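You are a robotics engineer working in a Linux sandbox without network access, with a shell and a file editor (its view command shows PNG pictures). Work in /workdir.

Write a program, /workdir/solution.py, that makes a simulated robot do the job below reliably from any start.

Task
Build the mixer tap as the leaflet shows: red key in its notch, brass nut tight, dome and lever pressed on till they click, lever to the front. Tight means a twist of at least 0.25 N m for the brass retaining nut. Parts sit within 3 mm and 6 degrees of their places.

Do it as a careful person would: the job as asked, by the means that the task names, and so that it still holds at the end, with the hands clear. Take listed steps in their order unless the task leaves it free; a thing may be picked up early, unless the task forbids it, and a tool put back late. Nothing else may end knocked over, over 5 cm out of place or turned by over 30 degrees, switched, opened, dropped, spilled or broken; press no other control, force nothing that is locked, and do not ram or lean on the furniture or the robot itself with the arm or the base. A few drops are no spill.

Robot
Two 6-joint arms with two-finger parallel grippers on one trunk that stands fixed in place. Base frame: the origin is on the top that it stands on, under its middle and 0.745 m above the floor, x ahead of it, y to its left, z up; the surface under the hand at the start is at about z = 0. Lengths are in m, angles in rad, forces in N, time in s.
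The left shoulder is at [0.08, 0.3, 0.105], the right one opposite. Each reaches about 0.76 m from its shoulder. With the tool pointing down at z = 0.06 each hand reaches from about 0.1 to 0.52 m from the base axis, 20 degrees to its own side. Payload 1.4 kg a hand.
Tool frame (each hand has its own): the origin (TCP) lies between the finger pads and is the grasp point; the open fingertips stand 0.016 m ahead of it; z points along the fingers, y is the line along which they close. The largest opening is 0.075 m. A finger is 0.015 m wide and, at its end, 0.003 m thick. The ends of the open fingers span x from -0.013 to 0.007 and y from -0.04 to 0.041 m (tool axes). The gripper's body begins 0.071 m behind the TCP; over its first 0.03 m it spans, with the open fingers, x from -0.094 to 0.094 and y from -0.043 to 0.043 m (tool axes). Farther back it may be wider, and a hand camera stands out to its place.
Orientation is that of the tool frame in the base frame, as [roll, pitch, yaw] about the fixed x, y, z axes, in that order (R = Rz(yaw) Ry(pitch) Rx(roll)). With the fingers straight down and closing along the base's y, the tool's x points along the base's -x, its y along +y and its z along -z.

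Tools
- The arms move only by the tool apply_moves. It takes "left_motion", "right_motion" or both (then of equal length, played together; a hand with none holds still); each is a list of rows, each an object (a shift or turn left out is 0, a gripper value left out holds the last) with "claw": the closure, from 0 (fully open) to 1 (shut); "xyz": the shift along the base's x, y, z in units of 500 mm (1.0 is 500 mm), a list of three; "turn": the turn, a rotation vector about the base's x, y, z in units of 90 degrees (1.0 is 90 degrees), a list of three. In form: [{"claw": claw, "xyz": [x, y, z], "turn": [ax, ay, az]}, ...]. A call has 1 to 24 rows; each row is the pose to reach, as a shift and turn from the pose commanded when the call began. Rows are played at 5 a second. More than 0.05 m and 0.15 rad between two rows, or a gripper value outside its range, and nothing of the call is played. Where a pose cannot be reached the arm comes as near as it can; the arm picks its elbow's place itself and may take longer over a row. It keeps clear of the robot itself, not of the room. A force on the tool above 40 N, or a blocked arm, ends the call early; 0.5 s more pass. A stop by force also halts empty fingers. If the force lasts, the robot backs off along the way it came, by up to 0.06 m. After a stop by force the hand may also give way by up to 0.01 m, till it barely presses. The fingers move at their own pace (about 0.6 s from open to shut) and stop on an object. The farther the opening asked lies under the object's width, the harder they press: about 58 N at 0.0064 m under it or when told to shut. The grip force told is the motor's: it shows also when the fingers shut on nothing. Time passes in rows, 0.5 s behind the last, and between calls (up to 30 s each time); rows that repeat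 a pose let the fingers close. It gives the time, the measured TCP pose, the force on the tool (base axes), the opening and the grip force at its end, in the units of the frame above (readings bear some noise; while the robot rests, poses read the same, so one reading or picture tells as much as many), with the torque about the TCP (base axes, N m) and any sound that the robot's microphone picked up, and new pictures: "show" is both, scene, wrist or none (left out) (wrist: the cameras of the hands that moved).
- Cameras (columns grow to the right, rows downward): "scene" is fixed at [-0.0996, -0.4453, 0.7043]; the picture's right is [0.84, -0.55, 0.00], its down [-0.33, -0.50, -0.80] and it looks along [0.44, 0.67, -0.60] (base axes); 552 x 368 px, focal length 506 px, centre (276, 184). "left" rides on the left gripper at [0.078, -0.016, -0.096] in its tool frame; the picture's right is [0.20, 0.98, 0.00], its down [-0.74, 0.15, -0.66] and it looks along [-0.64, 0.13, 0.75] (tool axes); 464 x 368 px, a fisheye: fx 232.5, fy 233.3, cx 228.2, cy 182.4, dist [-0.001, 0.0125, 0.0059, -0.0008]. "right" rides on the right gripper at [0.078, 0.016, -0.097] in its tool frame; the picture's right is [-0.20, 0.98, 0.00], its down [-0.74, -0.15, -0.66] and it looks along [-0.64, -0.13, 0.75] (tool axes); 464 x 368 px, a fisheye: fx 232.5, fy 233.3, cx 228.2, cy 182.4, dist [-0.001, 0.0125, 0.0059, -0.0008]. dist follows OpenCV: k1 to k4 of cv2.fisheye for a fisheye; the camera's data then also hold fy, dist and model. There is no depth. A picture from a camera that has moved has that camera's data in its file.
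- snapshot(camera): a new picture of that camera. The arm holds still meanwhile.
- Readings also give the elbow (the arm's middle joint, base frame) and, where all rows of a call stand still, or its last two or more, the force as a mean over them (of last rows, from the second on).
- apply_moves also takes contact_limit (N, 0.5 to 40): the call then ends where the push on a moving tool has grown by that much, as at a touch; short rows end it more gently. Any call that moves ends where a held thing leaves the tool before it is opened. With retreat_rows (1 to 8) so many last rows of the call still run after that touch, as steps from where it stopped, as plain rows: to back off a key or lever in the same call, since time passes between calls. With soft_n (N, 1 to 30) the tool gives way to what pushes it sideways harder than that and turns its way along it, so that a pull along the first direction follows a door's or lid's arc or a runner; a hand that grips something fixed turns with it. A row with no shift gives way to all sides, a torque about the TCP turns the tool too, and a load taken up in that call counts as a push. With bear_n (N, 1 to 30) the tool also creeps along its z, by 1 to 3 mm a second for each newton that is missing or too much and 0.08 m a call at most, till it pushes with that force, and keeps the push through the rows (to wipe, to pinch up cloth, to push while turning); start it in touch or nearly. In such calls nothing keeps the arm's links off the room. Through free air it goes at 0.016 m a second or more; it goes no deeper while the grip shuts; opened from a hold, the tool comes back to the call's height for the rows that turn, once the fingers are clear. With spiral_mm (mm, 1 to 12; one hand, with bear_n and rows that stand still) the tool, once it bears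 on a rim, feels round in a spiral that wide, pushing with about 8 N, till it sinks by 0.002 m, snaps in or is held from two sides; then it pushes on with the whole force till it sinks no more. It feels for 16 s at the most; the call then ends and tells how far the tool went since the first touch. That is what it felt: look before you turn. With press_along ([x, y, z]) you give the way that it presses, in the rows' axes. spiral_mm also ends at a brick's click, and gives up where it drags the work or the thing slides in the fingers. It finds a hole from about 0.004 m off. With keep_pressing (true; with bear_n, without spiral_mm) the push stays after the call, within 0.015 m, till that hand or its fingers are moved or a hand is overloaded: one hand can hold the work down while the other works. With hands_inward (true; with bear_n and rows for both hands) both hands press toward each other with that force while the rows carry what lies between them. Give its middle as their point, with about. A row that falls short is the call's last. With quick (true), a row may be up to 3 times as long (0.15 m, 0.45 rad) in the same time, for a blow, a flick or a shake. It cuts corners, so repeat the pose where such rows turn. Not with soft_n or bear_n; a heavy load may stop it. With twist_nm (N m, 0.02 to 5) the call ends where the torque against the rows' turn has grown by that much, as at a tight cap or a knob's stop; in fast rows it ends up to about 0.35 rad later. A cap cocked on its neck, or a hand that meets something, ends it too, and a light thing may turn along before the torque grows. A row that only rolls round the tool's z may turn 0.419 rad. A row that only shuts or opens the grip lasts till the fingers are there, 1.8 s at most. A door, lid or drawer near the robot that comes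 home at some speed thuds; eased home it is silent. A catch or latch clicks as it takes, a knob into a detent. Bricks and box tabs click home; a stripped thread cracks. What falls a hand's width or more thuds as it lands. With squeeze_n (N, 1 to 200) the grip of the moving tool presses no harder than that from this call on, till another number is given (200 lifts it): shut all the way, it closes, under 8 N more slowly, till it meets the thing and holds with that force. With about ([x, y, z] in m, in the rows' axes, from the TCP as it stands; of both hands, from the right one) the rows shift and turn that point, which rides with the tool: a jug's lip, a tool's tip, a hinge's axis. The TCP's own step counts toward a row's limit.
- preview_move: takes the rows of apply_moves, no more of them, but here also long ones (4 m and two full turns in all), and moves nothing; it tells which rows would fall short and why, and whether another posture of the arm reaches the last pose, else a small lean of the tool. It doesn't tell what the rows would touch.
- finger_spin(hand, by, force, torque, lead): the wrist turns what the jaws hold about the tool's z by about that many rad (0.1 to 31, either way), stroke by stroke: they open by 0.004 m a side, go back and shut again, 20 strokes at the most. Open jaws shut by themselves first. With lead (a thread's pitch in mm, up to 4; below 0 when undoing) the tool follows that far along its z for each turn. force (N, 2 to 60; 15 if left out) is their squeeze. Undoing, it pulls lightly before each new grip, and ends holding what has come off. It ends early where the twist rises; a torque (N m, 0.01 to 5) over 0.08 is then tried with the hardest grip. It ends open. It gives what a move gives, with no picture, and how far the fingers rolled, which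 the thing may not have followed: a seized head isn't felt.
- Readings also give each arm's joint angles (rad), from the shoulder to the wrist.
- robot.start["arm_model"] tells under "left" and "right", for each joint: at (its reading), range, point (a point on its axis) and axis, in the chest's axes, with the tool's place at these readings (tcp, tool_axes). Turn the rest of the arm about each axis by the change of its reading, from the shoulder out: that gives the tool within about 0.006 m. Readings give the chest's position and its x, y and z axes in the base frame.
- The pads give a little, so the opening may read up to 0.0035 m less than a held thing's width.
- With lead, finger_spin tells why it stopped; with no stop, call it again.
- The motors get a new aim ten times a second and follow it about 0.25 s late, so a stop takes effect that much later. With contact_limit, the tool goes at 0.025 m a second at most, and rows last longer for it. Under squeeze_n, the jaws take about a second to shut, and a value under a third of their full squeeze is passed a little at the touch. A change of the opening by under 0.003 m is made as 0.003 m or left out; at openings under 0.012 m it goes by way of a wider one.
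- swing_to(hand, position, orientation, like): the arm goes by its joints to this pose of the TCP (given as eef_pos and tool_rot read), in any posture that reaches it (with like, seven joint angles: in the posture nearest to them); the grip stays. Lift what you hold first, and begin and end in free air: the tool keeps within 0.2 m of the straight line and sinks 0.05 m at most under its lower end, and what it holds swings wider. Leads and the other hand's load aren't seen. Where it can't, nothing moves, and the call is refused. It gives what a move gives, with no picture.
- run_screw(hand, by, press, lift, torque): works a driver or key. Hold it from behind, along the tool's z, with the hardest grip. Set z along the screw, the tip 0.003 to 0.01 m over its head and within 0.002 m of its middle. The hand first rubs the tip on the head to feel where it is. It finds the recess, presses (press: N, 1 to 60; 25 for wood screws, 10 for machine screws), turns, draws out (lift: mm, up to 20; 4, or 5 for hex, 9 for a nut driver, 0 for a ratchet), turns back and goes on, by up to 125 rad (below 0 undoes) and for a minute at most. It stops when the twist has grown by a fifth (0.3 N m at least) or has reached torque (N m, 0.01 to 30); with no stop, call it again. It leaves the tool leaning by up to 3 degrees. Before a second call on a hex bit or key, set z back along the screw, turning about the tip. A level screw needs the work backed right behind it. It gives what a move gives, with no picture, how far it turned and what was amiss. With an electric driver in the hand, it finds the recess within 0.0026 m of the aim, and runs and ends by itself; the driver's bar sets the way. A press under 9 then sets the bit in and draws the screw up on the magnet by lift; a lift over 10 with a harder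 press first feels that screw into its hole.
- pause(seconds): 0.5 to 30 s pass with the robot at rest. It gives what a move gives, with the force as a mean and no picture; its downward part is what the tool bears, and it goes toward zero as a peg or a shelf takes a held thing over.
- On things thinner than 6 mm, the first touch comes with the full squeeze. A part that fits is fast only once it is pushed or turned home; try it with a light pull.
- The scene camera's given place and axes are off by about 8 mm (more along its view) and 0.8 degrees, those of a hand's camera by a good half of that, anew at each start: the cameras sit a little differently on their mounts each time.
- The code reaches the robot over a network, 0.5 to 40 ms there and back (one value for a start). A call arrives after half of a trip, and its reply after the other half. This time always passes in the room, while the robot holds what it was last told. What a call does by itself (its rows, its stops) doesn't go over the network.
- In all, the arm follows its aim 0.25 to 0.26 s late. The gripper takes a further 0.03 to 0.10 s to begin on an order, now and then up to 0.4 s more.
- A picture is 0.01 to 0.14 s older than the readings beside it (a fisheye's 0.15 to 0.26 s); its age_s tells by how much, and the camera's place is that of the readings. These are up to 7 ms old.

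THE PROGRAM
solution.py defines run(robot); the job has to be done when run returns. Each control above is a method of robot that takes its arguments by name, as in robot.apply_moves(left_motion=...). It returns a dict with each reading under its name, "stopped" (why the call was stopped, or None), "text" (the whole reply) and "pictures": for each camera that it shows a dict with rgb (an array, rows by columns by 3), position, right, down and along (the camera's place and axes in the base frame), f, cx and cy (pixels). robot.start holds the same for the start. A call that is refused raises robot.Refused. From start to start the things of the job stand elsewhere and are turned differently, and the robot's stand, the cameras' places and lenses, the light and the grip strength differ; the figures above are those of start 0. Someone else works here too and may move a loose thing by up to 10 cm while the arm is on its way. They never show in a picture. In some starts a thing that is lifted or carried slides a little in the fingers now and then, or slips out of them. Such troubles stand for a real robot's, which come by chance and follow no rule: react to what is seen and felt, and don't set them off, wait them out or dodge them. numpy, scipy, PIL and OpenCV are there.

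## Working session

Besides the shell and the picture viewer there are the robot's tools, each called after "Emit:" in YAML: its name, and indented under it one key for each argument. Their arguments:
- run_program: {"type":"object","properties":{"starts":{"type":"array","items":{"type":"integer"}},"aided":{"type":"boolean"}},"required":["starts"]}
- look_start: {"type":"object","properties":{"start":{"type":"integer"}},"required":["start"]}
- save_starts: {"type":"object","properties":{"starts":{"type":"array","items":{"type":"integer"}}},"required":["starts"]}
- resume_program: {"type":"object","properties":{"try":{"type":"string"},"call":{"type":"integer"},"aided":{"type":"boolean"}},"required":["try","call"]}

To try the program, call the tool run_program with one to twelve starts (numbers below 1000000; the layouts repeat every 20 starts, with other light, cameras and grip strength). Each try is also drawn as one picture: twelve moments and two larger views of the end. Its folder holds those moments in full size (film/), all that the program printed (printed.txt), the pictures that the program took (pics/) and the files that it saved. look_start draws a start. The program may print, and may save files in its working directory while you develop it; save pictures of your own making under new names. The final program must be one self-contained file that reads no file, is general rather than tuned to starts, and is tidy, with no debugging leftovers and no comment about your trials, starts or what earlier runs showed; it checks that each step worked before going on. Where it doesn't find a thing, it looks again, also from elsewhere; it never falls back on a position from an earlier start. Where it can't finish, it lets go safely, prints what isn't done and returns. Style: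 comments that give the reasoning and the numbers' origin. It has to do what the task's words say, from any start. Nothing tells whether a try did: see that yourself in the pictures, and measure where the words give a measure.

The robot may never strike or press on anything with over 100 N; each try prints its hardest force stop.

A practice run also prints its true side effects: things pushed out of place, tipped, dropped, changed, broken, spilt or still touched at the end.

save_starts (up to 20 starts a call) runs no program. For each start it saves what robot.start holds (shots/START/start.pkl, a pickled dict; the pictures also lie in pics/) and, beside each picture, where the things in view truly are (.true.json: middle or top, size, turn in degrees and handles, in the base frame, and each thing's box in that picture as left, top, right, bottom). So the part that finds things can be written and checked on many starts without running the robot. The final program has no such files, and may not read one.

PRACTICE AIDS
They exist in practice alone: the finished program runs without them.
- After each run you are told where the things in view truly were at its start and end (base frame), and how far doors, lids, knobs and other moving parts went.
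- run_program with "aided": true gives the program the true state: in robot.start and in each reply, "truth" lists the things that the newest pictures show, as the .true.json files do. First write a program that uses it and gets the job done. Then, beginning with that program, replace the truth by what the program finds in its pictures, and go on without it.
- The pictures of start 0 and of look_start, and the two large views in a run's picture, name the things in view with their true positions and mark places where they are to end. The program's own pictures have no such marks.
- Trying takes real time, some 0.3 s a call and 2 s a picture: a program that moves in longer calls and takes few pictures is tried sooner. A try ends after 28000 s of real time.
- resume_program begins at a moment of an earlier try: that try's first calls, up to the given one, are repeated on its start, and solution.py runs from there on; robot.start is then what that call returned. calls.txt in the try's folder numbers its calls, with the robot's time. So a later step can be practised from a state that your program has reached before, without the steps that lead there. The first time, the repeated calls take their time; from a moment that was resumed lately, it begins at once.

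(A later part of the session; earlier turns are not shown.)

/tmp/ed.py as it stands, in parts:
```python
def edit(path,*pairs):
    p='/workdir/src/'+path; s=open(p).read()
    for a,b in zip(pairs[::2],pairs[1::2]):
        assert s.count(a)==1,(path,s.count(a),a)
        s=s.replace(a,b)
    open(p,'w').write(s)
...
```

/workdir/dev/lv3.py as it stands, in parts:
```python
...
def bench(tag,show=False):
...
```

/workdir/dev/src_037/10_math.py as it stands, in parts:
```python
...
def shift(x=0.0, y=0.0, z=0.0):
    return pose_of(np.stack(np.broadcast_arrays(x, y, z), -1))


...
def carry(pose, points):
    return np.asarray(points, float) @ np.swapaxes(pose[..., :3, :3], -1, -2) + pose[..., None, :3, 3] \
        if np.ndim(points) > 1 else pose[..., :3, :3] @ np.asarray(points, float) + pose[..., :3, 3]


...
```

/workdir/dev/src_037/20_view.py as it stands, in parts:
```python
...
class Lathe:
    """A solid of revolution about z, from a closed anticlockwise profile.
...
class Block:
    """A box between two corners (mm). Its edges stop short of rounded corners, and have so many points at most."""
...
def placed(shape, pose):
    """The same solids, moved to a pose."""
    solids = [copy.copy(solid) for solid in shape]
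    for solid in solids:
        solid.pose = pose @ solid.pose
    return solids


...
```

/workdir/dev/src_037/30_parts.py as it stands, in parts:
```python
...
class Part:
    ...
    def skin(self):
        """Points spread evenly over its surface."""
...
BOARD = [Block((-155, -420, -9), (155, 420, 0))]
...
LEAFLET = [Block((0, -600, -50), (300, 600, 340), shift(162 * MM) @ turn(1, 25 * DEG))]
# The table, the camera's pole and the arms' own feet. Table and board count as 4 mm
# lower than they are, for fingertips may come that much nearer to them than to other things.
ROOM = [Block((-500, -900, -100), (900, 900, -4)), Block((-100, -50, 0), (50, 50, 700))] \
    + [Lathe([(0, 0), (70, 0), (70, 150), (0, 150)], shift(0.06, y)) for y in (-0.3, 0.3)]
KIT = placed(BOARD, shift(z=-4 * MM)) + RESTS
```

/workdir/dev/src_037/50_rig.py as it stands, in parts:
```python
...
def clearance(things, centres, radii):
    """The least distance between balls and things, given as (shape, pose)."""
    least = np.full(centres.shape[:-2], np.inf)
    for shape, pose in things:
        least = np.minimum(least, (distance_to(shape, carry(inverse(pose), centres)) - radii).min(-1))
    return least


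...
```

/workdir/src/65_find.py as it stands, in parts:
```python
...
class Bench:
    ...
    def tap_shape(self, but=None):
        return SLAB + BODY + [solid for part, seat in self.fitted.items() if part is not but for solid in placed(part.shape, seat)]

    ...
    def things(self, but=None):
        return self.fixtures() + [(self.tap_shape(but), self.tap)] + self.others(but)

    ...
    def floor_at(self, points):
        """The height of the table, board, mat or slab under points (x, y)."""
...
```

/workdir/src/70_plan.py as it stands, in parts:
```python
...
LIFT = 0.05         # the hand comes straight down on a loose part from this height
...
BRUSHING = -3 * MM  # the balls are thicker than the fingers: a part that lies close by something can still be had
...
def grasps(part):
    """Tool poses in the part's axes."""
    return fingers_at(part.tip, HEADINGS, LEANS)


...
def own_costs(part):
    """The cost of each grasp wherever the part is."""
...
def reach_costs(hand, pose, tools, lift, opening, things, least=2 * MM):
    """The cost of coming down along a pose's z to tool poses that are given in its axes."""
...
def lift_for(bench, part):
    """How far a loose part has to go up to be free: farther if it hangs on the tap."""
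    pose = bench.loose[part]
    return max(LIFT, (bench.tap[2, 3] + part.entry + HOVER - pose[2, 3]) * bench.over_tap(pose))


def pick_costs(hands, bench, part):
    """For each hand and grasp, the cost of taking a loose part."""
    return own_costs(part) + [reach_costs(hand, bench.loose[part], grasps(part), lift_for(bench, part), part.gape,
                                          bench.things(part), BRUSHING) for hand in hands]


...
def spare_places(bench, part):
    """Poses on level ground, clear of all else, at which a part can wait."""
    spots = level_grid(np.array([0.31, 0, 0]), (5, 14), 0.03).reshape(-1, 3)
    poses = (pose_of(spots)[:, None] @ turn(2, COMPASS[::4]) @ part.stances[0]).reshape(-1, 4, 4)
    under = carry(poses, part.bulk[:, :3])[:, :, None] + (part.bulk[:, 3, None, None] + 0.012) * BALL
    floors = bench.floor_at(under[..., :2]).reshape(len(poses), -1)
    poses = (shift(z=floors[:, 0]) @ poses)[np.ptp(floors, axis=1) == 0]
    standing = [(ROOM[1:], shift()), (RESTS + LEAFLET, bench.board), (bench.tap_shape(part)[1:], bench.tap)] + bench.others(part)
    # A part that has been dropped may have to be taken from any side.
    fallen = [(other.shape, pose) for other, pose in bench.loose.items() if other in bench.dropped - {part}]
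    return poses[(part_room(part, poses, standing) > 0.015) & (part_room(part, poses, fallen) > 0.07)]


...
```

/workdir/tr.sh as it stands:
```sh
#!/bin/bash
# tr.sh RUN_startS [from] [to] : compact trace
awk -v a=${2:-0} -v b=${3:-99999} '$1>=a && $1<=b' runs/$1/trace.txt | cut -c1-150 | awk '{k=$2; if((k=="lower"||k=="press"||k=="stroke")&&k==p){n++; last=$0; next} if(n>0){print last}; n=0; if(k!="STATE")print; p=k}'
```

```bash
cd /workdir; sed -n 140,330p src/20_view.py; cat src/40_calib.py
```

```text
class Block:
    """A box between two corners (mm). Its edges stop short of rounded corners, and have so many points at most."""

    def __init__(self, low, high, pose=None, rounded=0.0, most=1000):
        self.pose = np.eye(4) if pose is None else pose
        self.low, self.high, self.rounded, self.most = np.array(low) * MM, np.array(high) * MM, rounded * MM, most

    def contours(self, eye, spacing):
        points, directions = [], []
        for axis in range(2 if self.rounded else 3):
            first, last = self.low[axis] + self.rounded, self.high[axis] - self.rounded
            count = int(np.clip(round((last - first) / spacing), 1, self.most))
            for sides in itertools.product((self.low, self.high), repeat=2):
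                edge = np.empty((count, 3))
                edge[:, axis] = first + (np.arange(count) + 0.5) * (last - first) / count
                for side, other in zip(sides, ((axis + 1) % 3, (axis + 2) % 3)):
                    edge[:, other] = side[other]
                points.append(edge)
                directions.append(np.tile(np.eye(3)[axis], (count, 1)))
        return np.vstack(points), np.vstack(directions)

    def distance(self, points):
        beyond = np.maximum(self.low - points, points - self.high)
        return length(np.maximum(beyond, 0)) + np.minimum(beyond.max(-1), 0)


def rod(start, end, radius):
    """A round bar between two points (mm) whose ends do not show."""
    start, end = np.array(start, float), np.array(end, float)
    along = unit(end - start)
    size = length(end - start)
    axes = np.column_stack([[1, 0, 0], np.cross(along, [1, 0, 0]), along])
    bar = Lathe([(0, 0), (radius, 0, 1), (radius, size, 1), (0, size)], pose_of(start * MM, axes))
    bar.rings = []
    return bar


def placed(shape, pose):
    """The same solids, moved to a pose."""
    solids = [copy.copy(solid) for solid in shape]
    for solid in solids:
        solid.pose = pose @ solid.pose
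    return solids


def distance_to(shape, points):
    """How far points (in the shape's axes) lie from its solids; negative inside."""
    return np.min([solid.distance(carry(inverse(solid.pose), points)) for solid in shape], 0)


def seen_contours(shape, eye, spacing, hiding=()):
    """The contours of a list of solids that an eye can see, in the shape's axes.

    hiding lists other shapes, with their poses in these axes.
    """
    points, directions = [], []
    for solid in shape:
        own, along = solid.contours(carry(inverse(solid.pose), eye), spacing)
        points.append(carry(solid.pose, own))
        directions.append(along @ solid.pose[:3, :3].T)
    points, directions = np.vstack(points), np.vstack(directions)
    # Step toward the eye: finely near by, where the walls are thin.
    steps = np.r_[np.arange(1, 60, 1.2), np.arange(60, 200, 4)] * MM
    sight = points[:, None] + unit(eye - points)[:, None] * np.minimum(steps, length(eye - points)[:, None])[..., None]
    hidden = distance_to(shape, sight).min(1) < -0.6 * MM
    for other, pose in hiding:
        hidden |= distance_to(other, carry(inverse(pose), sight)).min(1) < -0.6 * MM
    return points[~hidden], directions[~hidden]


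# ---------------------------------------------------------------- fitting contours to edges

STEP_PX = 0.5


def across_contours(view, points, directions, place, mask=None):
    """The contour points that the view shows, their pixels, and the normals there."""
    pixels = view.project(place(points))
    along = view.project(place(points + directions * 1e-4)) - pixels
    keep = view.shows(pixels, mask) & (length(along) > 0.005)
    return points[keep], pixels[keep], unit(along[keep])[:, ::-1] * [1, -1]


def edge_peaks(view, pixels, normals, reach, mask=None):
    """Edges across a contour: their offsets (px) and their strengths (0 to 1)."""
    offsets = np.arange(-reach - 1.5, reach + 1.51, STEP_PX)
    line = pixels[:, None] + normals[:, None] * offsets[:, None]
    along = np.column_stack([-normals[:, 1], normals[:, 0]])[:, None]
    strips = np.array([sample(view.tones, line + k * along) for k in (-2, -1, 0, 1, 2)])
    tones = strips.mean(0)
    across = length(tones[:, 2:] - tones[:, :-2])
    # An edge that runs the contour's way changes across it, not along it.
    lengthwise = length(strips[3:].mean(0) - strips[:2].mean(0))[:, 1:-1] / 3
    slope = np.maximum(across - 0.7 * lengthwise, 0) / (tones[:, 1:-1, 0] + 25)
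    before, here, after = slope[:, :-2], slope[:, 1:-1], slope[:, 2:]
    peak = (here > before) & (here >= after) & view.shows(line[:, 2:-2], mask)
    fine = np.clip(0.5 * (before - after) / np.minimum(before - 2 * here + after, -1e-9), -0.5, 0.5)
    # Grain gives slopes of about 0.01, so 0.035 counts as half an edge.
    return offsets[2:-2] + fine * STEP_PX, peak * here ** 2 / (here ** 2 + 0.035 ** 2)


def match_edges(offsets, strengths, slopes, centre, spread, rng, tolerance=0.6):
    """The parameters that lay contour points on edges, and how well each then lies.

    A point moves by slopes @ x pixels. The parameters are scaled so that their
    prior is a unit normal about centre; they are searched within spread of 0.
    """
    order = np.argsort(-strengths, 1)[:, :max(4, offsets.shape[1] // 7)]
    grid = np.arange(offsets.min() - 2, offsets.max() + 2, STEP_PX)
    offsets, strengths = np.take_along_axis(offsets, order, 1), np.take_along_axis(strengths, order, 1)
    rows = np.arange(len(slopes))
    x, scatter = np.zeros(len(centre)), np.eye(len(centre)) * spread ** 2
    widest = np.percentile(length(slopes), 75) * spread
    # Random search, narrowing as the edges are blurred less.
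    for blur in np.geomspace(max(widest / 3, 0.8), 0.8, 6) if widest > 0.8 else ():
        table = (strengths[:, None] * np.exp(-0.5 * ((grid[:, None] - offsets[:, None]) / blur) ** 2)).max(2)
        trials = np.vstack([x, rng.multivariate_normal(x, scatter, 250 * len(x))])
        cells = np.clip(np.rint((trials @ slopes.T - grid[0]) / STEP_PX), 0, len(grid) - 1).astype(int)
        score = table[rows, cells].sum(1) - ((trials - centre) ** 2).sum(1)
        best = trials[np.argsort(-score)[:10 * len(x)]]
        x, scatter = best[0], np.atleast_2d(np.cov(best.T)) * 1.5 + np.eye(len(x)) * 1e-4
    # Then least squares on the nearest edges. Neighbouring points share their
    # errors, so each counts as if it were good to only 1.5 px.
    for blur in np.geomspace(1.0, tolerance, 8):
        support = strengths * np.exp(-0.5 * ((offsets - (slopes @ x)[:, None]) / blur) ** 2)
        nearest = support.argmax(1)
        weighted = slopes.T * support[rows, nearest] / 1.5 ** 2
        x = np.linalg.solve(weighted @ slopes + np.eye(len(x)), weighted @ offsets[rows, nearest] + centre)
    return x, support[rows, nearest]


def fit_contours(views, contours, place, size, start=None, rounds=3, spread=1.0, whole_frame=False):
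    """Fit size parameters (each with a unit normal prior) to the edges in views.

    contours(view, x) gives the points and directions to be matched, and
    place(view, x, points) puts such points into the base frame. Returns the
    parameters and the support (0 to 1) of each point, view by view.
    """
    rng = np.random.default_rng(0)
    x = np.zeros(size) if start is None else np.array(start, float)
    for _ in range(rounds):
        seen = []
        for view in views:
            points, pixels, normals = across_contours(view, *contours(view, x), lambda p: place(view, x, p),
                                                      view.in_frame if whole_frame else None)
            slopes = np.column_stack([((view.project(place(view, x + 1e-3 * e, points)) - pixels) * normals).sum(1)
                                      for e in np.eye(size)]) / 1e-3
            seen.append((pixels, normals, slopes))
        slopes = np.vstack([entry[2] for entry in seen])
        if len(slopes) < 10:
            return x, [np.zeros(0) for _ in views]
        reach = np.ceil(np.clip(2.5 * spread * np.percentile(length(slopes), 90), 3, 40))
        peaks = [edge_peaks(view, pixels, normals, reach, view.in_frame if whole_frame else None)
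                 for view, (pixels, normals, _) in zip(views, seen)]
        step, support = match_edges(*(np.vstack(part) for part in zip(*peaks)), slopes, -x, spread, rng)
        x = x + step
        spread *= 0.3
    return x, np.split(support, np.cumsum([len(entry[0]) for entry in seen])[:-1])


def support_of(fit):
    return fit[1]


def fit_shape(views, shape, guess, doubt, hiding=(), rider=None, pivot=np.eye(4), spacing_px=2.5):
    """The pose of a shape near a guess, and the share of its contours that show.

    doubt gives how far off the guess may be: three shifts and three turns of
    the pivot (a pose in the shape's axes), zero for what is known. If the
    shape rides on something, rider(view) gives that thing's pose and the
    guess is relative to it.
    """
    basis = np.diag(doubt)[:, np.flatnonzero(doubt)]
    before, after = guess @ pivot, inverse(pivot)

    def pose_in(view, x):
        return (np.eye(4) if rider is None else rider(view)) @ before @ twist(basis @ x) @ after

    def contours(view, x):
        back = inverse(pose_in(view, x))
        eye = carry(back, view.eye)
        return seen_contours(shape, eye, spacing_px * length(eye) / view.focal[0],
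                             [(other, back @ pose) for other, pose in hiding])

    x, support = fit_contours(views, contours, lambda view, x, points: carry(pose_in(view, x), points),
                              basis.shape[1])
    support = np.concatenate(support)
    return before @ twist(basis @ x) @ after, support.sum() / max(len(support), 30)


# ---------------------------------------------------------------- the hands' true places
# The motors' readings are off by about a degree a joint and the cameras sit
# up to a centimetre from their given places. Both are measured from pictures.

# Edges of one finger as its camera sees them (mm, tool axes, y from the pad
# outward), each with the number of points to match.
FINGER_EDGES = [((-12, 0, 4.6), (-43.5, 0, -40.5), 24), ((-12, 0, 4.6), (-4.9, 0, 12.4), 2),
                ((-4.9, 0, 12.4), (8.3, 0.3, 16), 2), ((8.3, 0.3, 16), (7.8, 6.2, -14.8), 10),
                ((7.8, 6.2, -14.8), (8.8, 17.9, -45.5), 20), ((5.6, 0, 9.5), (11.4, 0, -50.5), 14)]
# The finger's end and its root as convex pieces, and the rail it runs on.
FINGER_PIECES = [[(8, 0, 16), (-5, 0, 12.5), (-12, 0, 4.6), (-26, 0, -15), (8, 6.2, -15), (8, 0, -15)],
                 [(-26, 0, -15), (8, 6.2, -15), (8, 0, -15), (-64, 0, -70), (13, 0, -72), (13, 30, -72), (9, 26, -60)]]
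RAIL = list(itertools.product((-70, 20), (-62, 62), (-66, -140)))


def both_fingers(points, opening):
    return np.vstack([points + [0, opening / 2, 0], points * [1, -1, 1] - [0, opening / 2, 0]])


def pairs_between(corners, count):
    """Points on all lines between the corners (mm) of a convex piece."""
    part = np.linspace(0, 1, count)[:, None]
    return np.vstack([a + part * (b - a) for a, b in itertools.combinations(np.array(corners) * MM, 2)])


class Hand:
    """What is known of one arm: where its tool and camera truly are for a reading."""

    def __init__(self, side, start):
        self.side = side
        first_axis = np.array(start["arm_model"][side]["point"][0]) + start["chest position"]
        self.foot = np.array([first_axis[0], first_axis[1], start["chest position"][2] - SHOULDER[2]])
        self.mount = inverse(self.reading(start)) @ View(start["pictures"][side]).pose
        self.offsets, self.give, self.base = np.zeros(6), np.zeros(6), np.eye(4)
        self.effort = np.zeros(6)       # joint torques with which it presses on something
        self.failures = []              # tool poses at which it has had a setback

    def reading(self, reply):
        rotation = Rotation.from_euler("xyz", reply[self.side + "_tool_rot"]).as_matrix()
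        return pose_of(reply[self.side + "_eef_pos"], rotation)

    def joint_error(self, joints):
        """True minus read angles: fixed offsets, and flex under the arm's weight and effort."""
        return self.offsets + self.give * (weight_torques(joints) - self.effort)

    def true_links(self, joints):
        return [self.base @ frame for frame in links(self.foot, joints + self.joint_error(joints))]

    def true_tool(self, reading):
        return self.true_links(joints_for(self.foot, reading))[-1]

    def joints_to_reach(self, tool):
        """The joint readings at which the tool truly has this pose."""
        joints = joints_for(self.foot, inverse(self.base) @ tool)
        return joints - self.joint_error(joints - self.offsets)

    def place(self, view):
        """Give a picture of this hand's camera its pose, and mask the fingers in it."""
        view.tool = self.true_tool(view.reading)
        view.pose = view.tool @ self.mount
        pieces = [pairs_between(RAIL, 12)]
        for piece in FINGER_PIECES:
            pieces += np.split(both_fingers(pairs_between(piece, 6), view.opening), 2)
        covered = np.zeros_like(view.in_frame)
        for piece in pieces:
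            outline = cv2.convexHull(np.rint(view.project(carry(view.tool, piece))).astype(np.int32))
            cv2.fillConvexPoly(covered, outline, 1)
        view.clear = view.in_frame * (1 - cv2.dilate(covered, np.ones((5, 5), np.uint8)))

    def find_mount(self, views):
        """Shift the camera on its mount till the fingers' edges lie where the views show them."""
        points, directions = [], []
        for first, last, count in FINGER_EDGES:
            first, last = np.array(first) * MM, np.array(last) * MM
            points.append(first + (np.arange(count)[:, None] + 0.5) / count * (last - first))
            directions.append(np.tile(unit(last - first), (count, 1)))
        points, directions = np.vstack(points), np.vstack(directions)
        for view in views:
            self.place(view)
        doubt = 6 * MM
        x, support = fit_contours(
            views, lambda view, x: (both_fingers(points, view.opening), both_fingers(directions, 0)),
            lambda view, x, places: carry(view.tool, places - x * doubt), 3, whole_frame=True)
        self.mount = shift(*x * doubt) @ self.mount
        for view in views:
            self.place(view)
        return np.concatenate(support).mean()


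def features_of(view):
    """Rays (camera axes) and descriptors of the picture's distinctive spots."""
    grey = (255 * (view.tones[..., 0] / 255) ** 0.6).astype(np.uint8)
    grey = cv2.createCLAHE(2.0, (6, 6)).apply(grey)
    mask = cv2.erode(view.clear, np.ones((9, 9), np.uint8))
    spots, descriptors = cv2.SIFT_create(700, contrastThreshold=0.012).detectAndCompute(grey, mask)
    if len(spots) < 2:
        return np.zeros((2, 3)), np.zeros((2, 128))
    # OpenCV's SIFT works on a doubled picture and reports 0.25 px too much.
    return view.own_rays(np.array([spot.pt for spot in spots]) - 0.25), unit(np.sqrt(descriptors))


def matched_rays(views):
    """Rows of (view, other view, ray, other ray) that seem to show the same spot."""
    features = [features_of(view) for view in views]
    rows = [np.zeros((0, 8))]
    for i, j in itertools.combinations(range(len(views)), 2):
        likeness = features[i][1] @ features[j][1].T
        best = likeness.argmax(1)
        second, first = np.sqrt(2.0001 - 2 * np.partition(likeness, -2, 1)[:, -2:].T)
        own = np.flatnonzero((likeness.argmax(0)[best] == np.arange(len(best))) & (first < 0.78 * second))
        a, b = features[i][0][own], features[j][0][best[own]]
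        base = views[j].eye - views[i].eye
        skew = (np.cross(unit(base), a @ views[i].pose[:3, :3].T) * (b @ views[j].pose[:3, :3].T)).sum(1)
        keep = np.flatnonzero(np.abs(skew) < 0.15)
        if len(keep) >= 8 and length(base) > 0.02:
            keep = keep[np.argsort(first[own][keep])[:80]]
            rows.append(np.column_stack([np.tile([i, j], (len(keep), 1)), a[keep], b[keep]]))
    return np.vstack(rows)


# What is sought of an arm, as (usual value, scatter), measured on this robot:
# the six joints' offsets, their give (rad per N m), the camera's turn on its
# mount, and the shift and tilt of the arm's foot.
UNKNOWNS = np.vstack([np.array([(0, 0.7), (0, 0.8), (1.3, 0.8), (-0.7, 2.4), (0, 1.5), (0, 2)]) * DEG,
                      [(0, 0), (0.0003, 0.0007), (0.0005, 0.002), (0.002, 0.007), (0.02, 0.008), (0.007, 0.02)],
                      np.array([(0, 0.35)] * 3) * DEG, np.array([(4.5, 12), (0, 4), (-1, 4)]) * MM,
                      np.array([(0, 0.3), (-1.2, 0.5), (0, 0)]) * DEG])
# In usual working postures the fingertips lie only some millimetres from their reading.
USUAL = joints_for(np.zeros(3), shift([0.24, 0.34, 0.3, 0.3], [0, 0, -0.15, 0.15], [0.04, 0.11, 0.08, 0.08]) @ FINGERS_DOWN)
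TIP_DOUBT = np.array([4, 5, 3]) * MM
PLAY = 0.1 * DEG


def calibrate(hands, views):
    """Fit the arms' errors so that the rays to the same spot meet in all views.

    A camera turns about the fingertips, which find_mount has pinned, and each
    view has the play of the joints to itself. Returns the number of matches
    that then agree within a pixel.
    """
    spots = matched_rays(views)
    first, second = spots[:, :2].T.astype(int)
    mounts = [hand.mount for hand in hands]
    joints = np.array([joints_for(view.hand.foot, view.reading) for view in views])
    shared = len(hands) * len(UNKNOWNS)

    def cameras(x):
        poses = np.zeros((len(views), 4, 4))
        played = joints + x[shared:].reshape(-1, 6) * PLAY
        for hand, mount, scaled in zip(hands, mounts, x[:shared].reshape(len(hands), -1)):
            hand.offsets, hand.give, swivel, stand = np.split(UNKNOWNS[:, 0] + scaled * UNKNOWNS[:, 1], [6, 12, 15])
            hand.mount = twist(np.r_[0, 0, 0, swivel]) @ mount
            hand.base = shift(*hand.foot) @ twist(stand) @ shift(*-hand.foot)
            own = np.array([view.hand is hand for view in views])
            poses[own] = hand.true_links(played[own])[-1] @ hand.mount
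        return poses

    def misses(x):
        """By how many pixels the rays miss each other, then how far the fingertips are off."""
        poses = cameras(x)
        a = np.einsum("nij,nj->ni", poses[first, :3, :3], spots[:, 2:5])
        b = np.einsum("nij,nj->ni", poses[second, :3, :3], spots[:, 5:8])
        base = unit(poses[second, :3, 3] - poses[first, :3, 3])
        across_a, across_b = np.cross(base, a), np.cross(base, b)
        skew = (across_a * b).sum(1) / np.sqrt((across_a ** 2 + across_b ** 2).sum(1))
        tips = [(hand.true_links(USUAL)[-1] - tool_at(hand.foot, USUAL))[:, :3, 3] / TIP_DOUBT for hand in hands]
        return np.r_[skew * views[0].focal[0], np.ravel(tips)]

    x = np.zeros(shared + 6 * len(views))
    # Gauss-Newton steps that heed a match less and less beyond a narrowing tolerance (px).
    for tolerance in (12, 8, 5, 3, 2, 1.4, 1, 0.6, 0.6):
        miss, step = misses(x), np.zeros(len(x))
        slopes = np.column_stack([misses(x + 1e-4 * e) - miss for e in np.eye(len(x))]) / 1e-4
        for _ in range(6):
            weights = np.ones(len(miss))
            weights[:len(spots)] = 1 / (tolerance ** 2 + (miss + slopes @ step)[:len(spots)] ** 2)
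            weighted = slopes.T * weights
            step = -np.linalg.solve(weighted @ slopes + np.eye(len(x)), weighted @ miss + x)
        x = x + step
    agreeing = int((np.abs(misses(x)[:len(spots)]) < 1).sum())
    for view, pose in zip(views, cameras(x)):
        view.hand.place(view)
        view.pose, view.tool = pose, pose @ inverse(view.hand.mount)
    return agreeing
```

```bash
cd /workdir; export OMP_NUM_THREADS=1; (python3 dev/tplan.py 0 1 2 3 4 5 6 7 8 9 > /tmp/pl_a.txt &  python3 dev/tplan.py 10 11 12 13 14 15 16 17 18 19 > /tmp/pl_b.txt; wait); cat /tmp/pl_a.txt /tmp/pl_b.txt > /tmp/pl_before.txt; cat /tmp/pl_before.txt
python3 - <<'E'
exec(open('/workdir/dev/ed.py').read())
edit('30_parts.py','''# The table, the camera's pole and the arms' own feet. Table and board count as 4 mm
# lower than they are, for fingertips may come that much nearer to them than to other things.
ROOM = [Block((-500, -900, -100), (900, 900, -4)), Block((-100, -50, 0), (50, 50, 700))] \\
    + [Lathe([(0, 0), (70, 0), (70, 150), (0, 150)], shift(0.06, y)) for y in (-0.3, 0.3)]
''','''# The table, the camera's pole and the arms' own feet on their plates. Table and board count as
# 4 mm lower than they are, for fingertips may come that much nearer to them than to other things.
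FOOT = [Lathe([(0, 0), (70, 0), (70, 150), (0, 150)]), Block((-38, -104, 0), (38, 104, 20))]
ROOM = [Block((-500, -900, -100), (900, 900, -4)), Block((-100, -50, 0), (50, 50, 700))] \\
    + placed(FOOT, shift(0.06, 0.3)) + placed(FOOT, shift(0.06, -0.3))
''')
edit('70_plan.py','''    floors = bench.floor_at(under[..., :2]).reshape(len(poses), -1)
    poses = (shift(z=floors[:, 0]) @ poses)[np.ptp(floors, axis=1) == 0]
''','''    floors = bench.floor_at(under[..., :2]).reshape(len(poses), -1)
    # The table reaches back past the arms' feet, and at least 0.1 m past either end of the board.
    on_table = (under[..., 0] > 0) & (np.abs(under[..., 1] - bench.board[1, 3]) < BOARD[0].high[1] + 0.08)
    poses = (shift(z=floors[:, 0]) @ poses)[(np.ptp(floors, axis=1) == 0) & on_table.all((1, 2))]
''','''def pick_costs(hands, bench, part):
    """For each hand and grasp, the cost of taking a loose part."""
    return own_costs(part) + [reach_costs(hand, bench.loose[part], grasps(part), lift_for(bench, part), part.gape,
                                          bench.things(part), BRUSHING) for hand in hands]
''','''def hidden_shares(hand, bench, part, tools):
    """For each grasp, how much of a loose part the tap hides from the camera on the way down to it."""
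    eyes = (bench.loose[part] @ shift(z=[0, LIFT])[:, None] @ tools @ hand.mount)[..., None, None, :3, 3]
    spots = carry(bench.loose[part], part.skin[:8])[:, None]
    sights = spots + (eyes - spots) * np.linspace(0.2, 1, 14)[:, None]
    return (clearance([(bench.tap_shape(part), bench.tap)], sights, 0) < 0).mean((0, 2))


def pick_costs(hands, bench, part):
    """For each hand and grasp, the cost of taking a loose part."""
    costs = own_costs(part) + [reach_costs(hand, bench.loose[part], grasps(part), lift_for(bench, part), part.gape,
                                           bench.things(part), BRUSHING) for hand in hands]
    for hand, own, within in zip(hands, costs, np.isfinite(costs)):
        if within.any():
            own[within] += 6 * hidden_shares(hand, bench, part, grasps(part)[within])
    return costs
''')
E
(python3 dev/tplan.py 0 1 2 3 4 5 6 7 8 9 > /tmp/pl_a.txt &  python3 dev/tplan.py 10 11 12 13 14 15 16 17 18 19 > /tmp/pl_b.txt; wait); echo; cat /tmp/pl_a.txt /tmp/pl_b.txt | tee /tmp/pl_after.txt
```

```text
 0 spo l1.5(l20 e-0.1) | car l2.3(l28 e0.1) | nut l4.5(l32 e-0.5) | dom l2.4(l24 e-0.3) | lev l2.2(l24 e-0.1) |  3s
 1 spo l3.7(l20 e0.3) | car r3.3(l16 e-0.2)> r2.0(l32 e0.8) | nut r2.0(l28 e0.5) | dom r1.6(l24 e0.8) | lev r3.2(l12 e0.2)> r2.4(l28 e0.5) |  2s
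 2 spo l0.7(l20 e0.3) | car l6.7(l36 e-0.6) | nut r3.6(l36 e0.7) | dom r3.2(l32 e0.9) | lev r4.4(l12 e0.2)> l3.2(l24 e-0.2) |  3s
 3 spo l2.7(l24 e0.2) | car r8.2(l44 e-0.3) | nut r5.6(l40 e0.4) | dom r4.3(l36 e0.9) | lev l3.9(l28 e-0.5) |  2s
 4 spo l3.5(l16 e0.1)> r1.5(l20 e-0.3) | car r2.1(l12 e0.1)> r1.1(l28 e0.5) | nut r1.2(l24 e0.4) | dom r0.7(l20 e0.7) | lev r2.1(l12 e0.6)> r1.4(l24 e0.6) |  2s
 5 spo l1.1(l24 e0.2) | car r3.4(l20 e-0.3)> l2.1(l32 e0.6) | nut r3.4(l32 e0.4) | dom r2.8(l32 e0.8) | lev r7.7(l44 e0.8) |  2s
 6 spo l4.8(l20 e0.6) | car r2.8(l16 e-0.3)> l1.4(l24 e0.3) | nut r1.9(l16 e0.0)> l0.8(l20 e0.5) | dom r1.2(l16 e0.5)> l0.7(l20 e0.5) | lev l5.0(l28 e-0.3) |  3s
 7 car aside 3.7; lev aside 4.5; spo l0.9(l20 e0.4) | car l2.1(l28 e0.3) | nut r6.4(l40 e0.5) | dom l3.1(l24 e-0.5) | lev l2.7(l28 e0.7) |  2s
 8 lev aside 9.7; spo l2.9(l24 e-0.1) | car l3.9(l32 e-0.5) | nut l4.6(l32 e-0.5) | dom l2.4(l24 e-0.3) | lev l8.2(l28 e0.9) |  2s
 9 spo l1.0(l24 e0.3) | car l5.5(l20 e-0.5)> l3.2(l36 e0.7) | nut l3.0(l24 e-0.4) | dom l2.0(l24 e-0.1) | lev r4.9(l12 e0.0)> l3.8(l28 e0.4) |  2s
10 spo l5.4(l28 e0.6) | car r2.1(l12 e0.4)> r1.5(l28 e0.6) | nut r1.3(l20 e0.2) | dom r0.8(l20 e0.7) | lev r1.3(l24 e0.7) |  3s
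11 spo l1.9(l20 e0.4) | car r8.5(l36 e-0.6)> l2.1(l28 e0.3) | nut l6.2(l36 e-0.6) | dom l3.1(l24 e-0.5) | lev l2.5(l24 e-0.2) |  3s
12 spo l1.3(l20 e0.1) | car r4.9(l28 e-0.5)> l1.5(l24 e0.3) | nut r1.9(l16 e-0.0)> l0.8(l20 e0.5) | dom r1.2(l16 e0.5)> l0.7(l20 e0.5) | lev r1.7(l16 e0.0)> l0.8(l24 e0.6) |  3s
13 spo l1.9(l16 e0.5) | car l5.1(l32 e-0.5) | nut r4.9(l40 e0.6) | dom l2.9(l24 e-0.3) | lev l3.3(l24 e-0.3) |  2s
14 spo l0.6(l20 e0.4) | car r4.8(l20 e-0.5)> l2.3(l28 e0.3) | nut r3.4(l32 e0.5) | dom r2.9(l32 e0.9) | lev r2.4(l16 e0.3)> l1.9(l24 e0.4) |  2s
15 spo l1.7(l20 e0.6) | car l3.7(l32 e-0.1) | nut r3.7(l36 e0.7) | dom l2.8(l24 e-0.4) | lev l3.0(l24 e-0.2) |  1s
16 spo l1.1(l20 e0.7) | car l2.9(l28 e-0.2) | nut l3.0(l24 e-0.5) | dom l2.0(l24 e-0.1) | lev l1.8(l24 e0.1) |  1s
17 spo l3.8(l36 e0.6) | car r4.3(l32 e0.3) | nut r0.8(l20 e0.5) | dom r0.6(l20 e0.8) | lev r2.4(l12 e0.7)> r1.8(l24 e0.5) |  2s
18 lev aside 3.1; spo l4.1(l20 e0.6) | car l7.4(l40 e-0.5) | nut r5.8(l40 e0.5) | dom l3.5(l28 e-0.5) | lev l2.1(l28 e0.7) |  2s
19 spo l3.0(l16 e0.0) | car r3.6(l20 e-0.5)> l1.1(l24 e0.5) | nut r5.8(l40 e0.5) | dom l3.2(l24 e-0.5) | lev r5.9(l44 e0.6)> l1.2(l20 e0.5) |  3s

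 0 spo l1.5(l20 e-0.1) | car l2.3(l28 e0.1) | nut l4.5(l32 e-0.5) | dom l2.4(l24 e-0.3) | lev l2.2(l24 e-0.1) |  3s
 1 spo l3.7(l20 e0.3) | car r3.3(l16 e-0.2)> r2.0(l32 e0.8) | nut r2.0(l28 e0.5) | dom r1.6(l24 e0.8) | lev r3.3(l12 e0.2)> r2.4(l28 e0.5) |  2s
 2 spo l0.7(l20 e0.3) | car l6.7(l36 e-0.6) | nut r3.6(l36 e0.7) | dom r3.2(l32 e0.9) | lev r4.4(l12 e0.2)> l3.2(l24 e-0.2) |  3s
 3 spo l2.7(l24 e0.2) | car r8.2(l44 e-0.3) | nut r5.6(l40 e0.4) | dom r4.3(l36 e0.9) | lev l3.9(l28 e-0.5) |  2s
 4 spo l3.5(l16 e0.1)> r1.5(l20 e-0.3) | car r2.1(l12 e0.1)> r1.1(l28 e0.5) | nut r1.2(l24 e0.4) | dom r0.7(l20 e0.7) | lev r2.1(l12 e0.6)> r1.4(l24 e0.6) |  3s
 5 spo l1.1(l24 e0.2) | car r3.4(l20 e-0.3)> l2.1(l32 e0.6) | nut r3.4(l32 e0.4) | dom r2.8(l32 e0.8) | lev r7.7(l44 e0.8) |  2s
 6 spo l4.8(l20 e0.6) | car r2.8(l16 e-0.3)> l1.4(l24 e0.3) | nut r1.9(l16 e0.0)> l0.8(l20 e0.5) | dom r1.2(l16 e0.5)> l0.7(l20 e0.5) | lev l5.0(l28 e-0.3) |  4s
 7 car aside 3.7; lev aside 4.5; spo l0.9(l20 e0.4) | car l2.1(l28 e0.3) | nut r6.4(l40 e0.5) | dom l3.1(l24 e-0.5) | lev l2.7(l28 e0.7) |  3s
 8 lev aside 9.7; spo l2.9(l24 e-0.1) | car l3.9(l32 e-0.5) | nut l4.6(l32 e-0.5) | dom l2.4(l24 e-0.3) | lev l8.2(l28 e0.9) |  2s
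 9 spo l1.0(l24 e0.3) | car l5.5(l20 e-0.5)> l3.2(l36 e0.7) | nut l3.0(l24 e-0.4) | dom l2.0(l24 e-0.1) | lev r4.9(l12 e0.0)> l3.8(l28 e0.4) |  2s
10 spo l5.4(l28 e0.6) | car r2.1(l12 e0.4)> r1.5(l28 e0.6) | nut r1.3(l20 e0.2) | dom r0.8(l20 e0.7) | lev r1.3(l24 e0.7) |  3s
11 spo l1.9(l20 e0.4) | car r8.5(l36 e-0.6)> l2.1(l28 e0.3) | nut l6.2(l36 e-0.6) | dom l3.1(l24 e-0.5) | lev l2.5(l24 e-0.2) |  3s
12 spo l1.3(l20 e0.1) | car r4.9(l28 e-0.5)> l1.5(l24 e0.3) | nut r1.9(l16 e-0.0)> l0.8(l20 e0.5) | dom r1.2(l16 e0.5)> l0.7(l20 e0.5) | lev r1.7(l16 e0.0)> l0.8(l24 e0.6) |  3s
13 spo l1.9(l16 e0.5) | car l5.1(l32 e-0.5) | nut r4.9(l40 e0.6) | dom l2.9(l24 e-0.3) | lev l3.3(l24 e-0.3) |  2s
14 spo l0.6(l20 e0.4) | car r4.8(l20 e-0.5)> l2.3(l28 e0.3) | nut r3.4(l32 e0.5) | dom r2.9(l32 e0.9) | lev r2.4(l16 e0.3)> l1.9(l24 e0.4) |  2s
15 spo l1.7(l20 e0.6) | car l3.7(l32 e-0.1) | nut r3.7(l36 e0.7) | dom l2.8(l24 e-0.4) | lev l3.0(l24 e-0.2) |  2s
16 spo l1.1(l20 e0.7) | car l2.9(l28 e-0.2) | nut l3.0(l24 e-0.5) | dom l2.0(l24 e-0.1) | lev l1.8(l24 e0.1) |  2s
17 spo l3.8(l36 e0.6) | car r4.3(l32 e0.3) | nut r0.8(l20 e0.5) | dom r0.6(l20 e0.8) | lev r2.4(l12 e0.7)> r1.8(l24 e0.5) |  2s
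18 lev aside 3.1; spo l4.1(l20 e0.6) | car l7.4(l40 e-0.5) | nut r5.8(l40 e0.5) | dom l3.5(l28 e-0.5) | lev l2.1(l28 e0.7) |  2s
19 spo l3.0(l16 e0.0) | car r3.6(l20 e-0.5)> l1.1(l24 e0.5) | nut r5.8(l40 e0.5) | dom l3.2(l24 e-0.5) | lev r5.9(l44 e0.6)> l1.2(l20 e0.5) |  3s
```

```bash
cd /workdir; export OMP_NUM_THREADS=1; ./tr.sh 038_start47 | grep -vE 'lower|press|see tap|find ' | tail -50; ls runs/038_start47/state*; cat dev/drops.py; sed -n 1,200p dev/d0.py
```

```text
185 setback the cartridge is not where it was
218 tap [363.6 133 143.4 -0.3 -0.1 8.3] 0.44
218 plan cartridge right 6.76 16.00 False False
221 see cartridge [2.1 0.8 -0.5 -0.5 -1 -0.6] 0.23 T([0.433, -0.043, 0.043], -88.0, 0, 0.009)
221 setback the cartridge is not where it was
254 tap [363.6 133.2 143.2 -0.3 -0.1 8.2] 0.45
254 plan cartridge right 9.09 16.00 False False
257 see cartridge [1.7 0.9 0.6 -0.5 0.1 -1.1] 0.34 T([0.433, -0.043, 0.043], -88.0, 0, 0.009)
263 see cartridge [0.6 0.4 -1.4 -0.5 -1.9 1.4] 0.38 T([0.433, -0.043, 0.043], -88.0, 0, 0.009)
269 see cartridge [-0 0 -0.6 0 0.3 1.1] 0.52 T([0.433, -0.043, 0.043], -88.0, 0, 0.009)
275 held [-1.3 -0 -0.7 0 0.3 -0] 0.22 T([0.429, -0.044, 0.091], -89.0, 1, 0.057)
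275 setback the cartridge has slipped in the fingers
290 tap [362.6 132.4 146.2 -0.3 -0.1 8.3] 0.45
333 tap [363.5 133 143.4 -0.3 -0.1 8.3] 0.44
352 plan cartridge left 1.83 28.00 True False
355 see cartridge [0.9 -0.5 1.4 -0.6 -1.3 0.6] 0.58 T([0.159, 0.057, 0.034], -30.0, 0, 0.0)
357 see cartridge [-0.1 0.2 0.7 -0.2 -0.5 0] 0.55 T([0.159, 0.057, 0.034], -30.0, 0, 0.0)
359 see cartridge [0.1 -0.1 -0.5 0 0.5 -0] 0.51 T([0.159, 0.057, 0.034], -30.0, 0, 0.0)
365 held [1.1 0.5 -0.3 -0.3 -0.2 0.2] 0.53 T([0.157, 0.06, 0.079], -29.0, 1, 0.045)
366 DROP cartridge 4 8
366 setback dropped on purpose
397 tap [363.6 133.1 143.2 -0.3 -0.1 8.3] 0.45
411 plan cartridge right 4.13 95.00 True True
414 see cartridge [0.7 -0.4 -4.1 -0.3 -1.3 -0.5] 0.42 T([0.199, -0.088, 0.02], 73.0, 82, -0.006)
418 see cartridge [0.1 0.1 0.1 -0 -0.2 -0.1] 0.40 T([0.199, -0.088, 0.02], 73.0, 82, -0.006)
421 see cartridge [0.5 -0.1 -0.5 -0.1 -0.2 0] 0.39 T([0.199, -0.088, 0.02], 73.0, 82, -0.006)
424 held [0.3 -0.1 -0.6 0 0.4 0] 0.49 T([0.198, -0.09, 0.065], 73.0, 82, 0.039)
424 meet 3.42 inf
426 held [-0 0.1 -0 -0 -0.3 -0.1] 0.44 T([0.26, 0.025, 0.249], 168.0, 55, 0.209)
430 see cartridge [1.2 -2.3 -0.1 -0.2 -1.2 1.5] 0.38 T([0.26, 0.025, 0.25], 168.0, 55, 0.21)
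433 see cartridge [-1.6 0.4 -0.5 1.7 2.1 -1.5] 0.30 T([0.26, 0.025, 0.25], 168.0, 55, 0.21)
438 see cartridge [-1.2 -1.2 0.3 -1.3 1.3 -2.3] 0.30 T([0.26, 0.025, 0.25], 168.0, 55, 0.21)
445 held [0.5 0 0.1 -0 -3.3 0] 0.43 T([0.26, 0.025, 0.25], 166.0, 54, 0.21)
447 held [0.1 0.2 -1.1 -0.1 1 0] 0.51 T([0.278, 0.207, 0.093], 179.0, 2, 0.059)
486 tap [363.5 132.8 143 -0.3 -0.1 8.2] 0.45
501 plan cartridge left 3.68 12.00 False False
504 see cartridge [2.5 0.6 -0.1 -0.9 -0.9 0.1] 0.60 T([0.28, 0.213, 0.045], 179.0, 0, 0.011)
507 see cartridge [0.6 -0.4 -1.8 -0.5 -0.1 -0] 0.51 T([0.28, 0.213, 0.045], 179.0, 0, 0.011)
509 see cartridge [0 0.5 0 -0.2 -0 -0] 0.59 T([0.28, 0.213, 0.045], 179.0, 0, 0.011)
512 held [0.4 0.3 -0.9 -0.2 0.5 0] 0.62 T([0.279, 0.214, 0.091], -179.0, 1, 0.057)
514 held [-0.3 0.1 0.5 -0.1 0.1 0] 0.69 T([0.282, 0.21, 0.093], -30.0, 1, 0.059)
523 plan cartridge left 2.78 28.00 True False
526 see cartridge [2 -0 2.8 -0.5 -1.5 1] 0.65 T([0.281, 0.209, 0.045], -30.0, 0, 0.011)
528 see cartridge [0.2 -0.2 -0.3 -0.2 -0.5 0.8] 0.60 T([0.281, 0.209, 0.045], -30.0, 0, 0.011)
530 see cartridge [-0 -0.1 -0.4 -0.2 0.1 0.8] 0.57 T([0.281, 0.209, 0.045], -30.0, 0, 0.011)
534 held [-0.3 0.3 -0 -0.2 0.7 0.1] 0.63 T([0.277, 0.211, 0.091], -28.0, 1, 0.057)
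536 held [-0 0.1 0.2 -0 -0.5 0] 0.44 T([0.367, 0.131, 0.201], 8.0, 1, 0.166)
541 held [-0.4 0.1 0.6 0 1.3 -0] 0.44 T([0.365, 0.13, 0.186], 8.0, 2, 0.152)
545 held [-0.4 0 1 0.1 0.5 -0.1] 0.47 T([0.366, 0.132, 0.179], 8.0, 1, 0.145)
578 on tap cartridge [-0.1 -0.1 -34 -0.3 -0.3 1.9] 0.63 [-0.1 -0.2 -32.7 -0.4 -1.8 1.8] 0.65 T([0.363, 0.13, 0.143], 8.0, 0, 0.109)
runs/038_start47/state114.pkl
runs/038_start47/state128.pkl
runs/038_start47/state169.pkl
runs/038_start47/state181.pkl
runs/038_start47/state218.pkl
runs/038_start47/state254.pkl
runs/038_start47/state290.pkl
runs/038_start47/state352.pkl
runs/038_start47/state365.pkl
runs/038_start47/state411.pkl
runs/038_start47/state424.pkl
runs/038_start47/state501.pkl
runs/038_start47/state534.pkl
runs/038_start47/state553.pkl
runs/038_start47/state70.pkl
ODDS={SPOUT:0.5,CARTRIDGE:0.75,NUT:0.35,DOME:0.5,LEVER:0.4}
def arm_drop(job,rng):
    rig=job.rig; real=rig.move
    def move(hand,rows,**o):
        if job.grip is None or job.grip.hand is not hand or len(rows)<4 or 'claw' in rows[0]: return real(hand,rows,**o)
        rig.move=real
        k=int(rng.integers(1,len(rows))); rows=[dict(r) for r in rows[:k+4]]
        rows[k]['claw']=float(1-(job.grip.part.width+0.007)/OPEN)
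        real(hand,rows,**o); trace('DROP',job.grip.part.name,k,len(rows))
        raise Setback('dropped on purpose')
    rig.move=move
def dev(robot):
    real_take=Job.take; st={}
    def take(job,part,move,by_waist=False):
        real_take(job,part,move,by_waist)
        if not st:
            st['rng']=np.random.default_rng(int(abs(job.bench.tap[0,3])*1e6)); st['todo']=[p for p in PARTS if st['rng'].random()<ODDS[p]]
            print('to drop',[p.name for p in st['todo']])
        if part in st['todo']: st['todo'].remove(part); arm_drop(job,st['rng'])
    Job.take=take
    _inner(robot)
NAMES={'granite offcut with the tap body':'tap','swivel spout':'spout','tap cartridge':'cartridge','brass retaining nut':'nut','chrome dome':'dome','tap lever':'lever','tap kit board':'board','mixer tap leaflet':'leaflet'}
def true_poses(things):
    o={}
    for t in things:
        n=NAMES.get(t['name']); c=np.array(t['centre']); Y=turn(2,t['yaw']*DEG)
        if n=='tap': o[n]=shift(c[0],c[1],t['foot_top_z'][1])@Y@shift(y=0.0453)
        elif n=='spout': o[n]=shift(*c)@Y@turn(0,t['tilt']*DEG)@shift(0,0.081,-0.0455)
        elif n=='board': o[n]=shift(c[0],c[1],0.009)@Y@turn(2,np.pi/2)
        elif n=='leaflet': o[n]=shift(c[0],c[1],0)@Y
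        elif n: o[n]=shift(*c)@Y@shift(0,{'lever':.0405,'cartridge':.0015}.get(n,0),-{'lever':.0158,'cartridge':.0337,'nut':.007,'dome':.0142}[n])
    return o
BY={p.name:p for p in PARTS}
def truth(robot):
    T={}
    for l in robot.log: T.update(true_poses(l[2].get('truth',[])))
    return T
def mm(g): return (np.asarray(g)*np.repeat([1000,57.3],3)[:len(g)]).round(1)
def tr(name):
    for l in REC.log[::-1]:
        for t in l[2].get('truth',[]):
            if NAMES.get(t['name'])==name: return (t['centre'],t['yaw'],t['tilt'],t['foot_top_z'][0])
def fmt(a):
    if isinstance(a,np.ndarray): return ' '.join('%g'%v for v in (mm(a) if a.shape==(6,) else a.round(2))).join('[]')
    return '%.2f'%a if isinstance(a,float) else str(a)
CUR=[None]; OUT=[]
def trace(tag,*a):
    if tag=='plan': CUR[0]=a[0]
    if tag=='setback' and not isinstance(a[0],Setback): print(traceback.format_exc(limit=-3)[-700:])
    line='%d %s %s'%(BASE+len(REC.log)-1,tag,' '.join(fmt(x) for x in a))
    if tag.split()[0] in('lower','dab','press','held','stroke','twist','on','aim') and CUR[0] and tr(CUR[0]): line+=' T'+str(tr(CUR[0]))
    if tag.split()[0] in('find','see') and tag.split()[1] in BY and tr(tag.split()[1]): line+=' T'+str(tr(tag.split()[1]))
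    open('trace.txt','a').write(line+'\n')
BASE=0
def mark(tag,job,*more):
    """state for resuming"""
    import os
    n=BASE+len(REC.log)-1; g=job.grip; b=job.bench
    more=[m.name if isinstance(m,Part) else m for m in more]
    if b.first_views and not os.path.exists('first.pkl'):
        pickle.dump(([dict(v.__dict__,hand=v.hand.side,tones=None) for v in b.first_views],[([p.name for p in PARTS if p.shape is s][0],v) for s,v in b.first_places]),open('first.pkl','wb'))
    pickle.dump(dict(hands=[h.__dict__ for h in job.rig.hands],lead=job.rig.lead,snaps=job.rig.snaps,board=b.board,tap=b.tap,loose={p.name:v for p,v in b.loose.items()},fitted={p.name:v for p,v in b.fitted.items()},
       grip=g and (g.hand.side,g.part.name,g.held,g.by_waist),origin=g and g.origin,dropped=[p.name for p in b.dropped],lost=[p.name for p in b.lost],done=[p.name for p in job.done],turned=job.turned,more=more,tag=tag),open('state%d.pkl'%n,'wb'))
    open('trace.txt','a').write('%d STATE %s\n'%(n,tag))
def restore(job,d,run):
    import os
    rig=job.rig; b=job.bench=Bench(); b.board=d['board']; b.tap=d['tap']; b.loose={BY[k]:v for k,v in d['loose'].items()}; b.fitted={BY[k]:v for k,v in d['fitted'].items()}
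    job.done=[BY[k] for k in d['done']]; job.turned=d['turned']; job.stuck=None; b.lost={BY[k] for k in d.get('lost',[])}; b.dropped={BY[k] for k in d.get('dropped',[])}
    g=d['grip']; job.grip=g and Grip(rig,rig.hands[g[0]=='right'],BY[g[1]],*g[2:])
    if g: job.grip.origin=d.get('origin')
    f='/workdir/runs/%s/first.pkl'%run
    if os.path.exists(f):
        vs,ps=pickle.load(open(f,'rb')); b.first_places=[(BY[k].shape,v) for k,v in ps]
        for x in vs:
            v=View.__new__(View); v.__dict__.update(x); v.hand=rig.hands[x['hand']=='right']; b.first_views.append(v)
def load_state(robot,run,n):
    global BASE; BASE=n
    d=pickle.load(open('/workdir/runs/%s/state%d.pkl'%(run,n),'rb'))
    job=Job.__new__(Job); rig=job.rig=Rig.__new__(Rig); rig.robot=robot; rig.reply=robot.start; rig.rng=np.random.default_rng(0); rig.hands=[]; rig.lead=d['lead']; rig.snaps=d.get("snaps",max(len(d["done"])-3,0)); job.retrying=False
    for hd in d['hands']:
        h=Hand.__new__(Hand); h.failures=[]; h.__dict__.update(hd); rig.hands.append(h)
    restore(job,d,run); CUR[0]=d['grip'] and d['grip'][1]
    return job,d['more']
```

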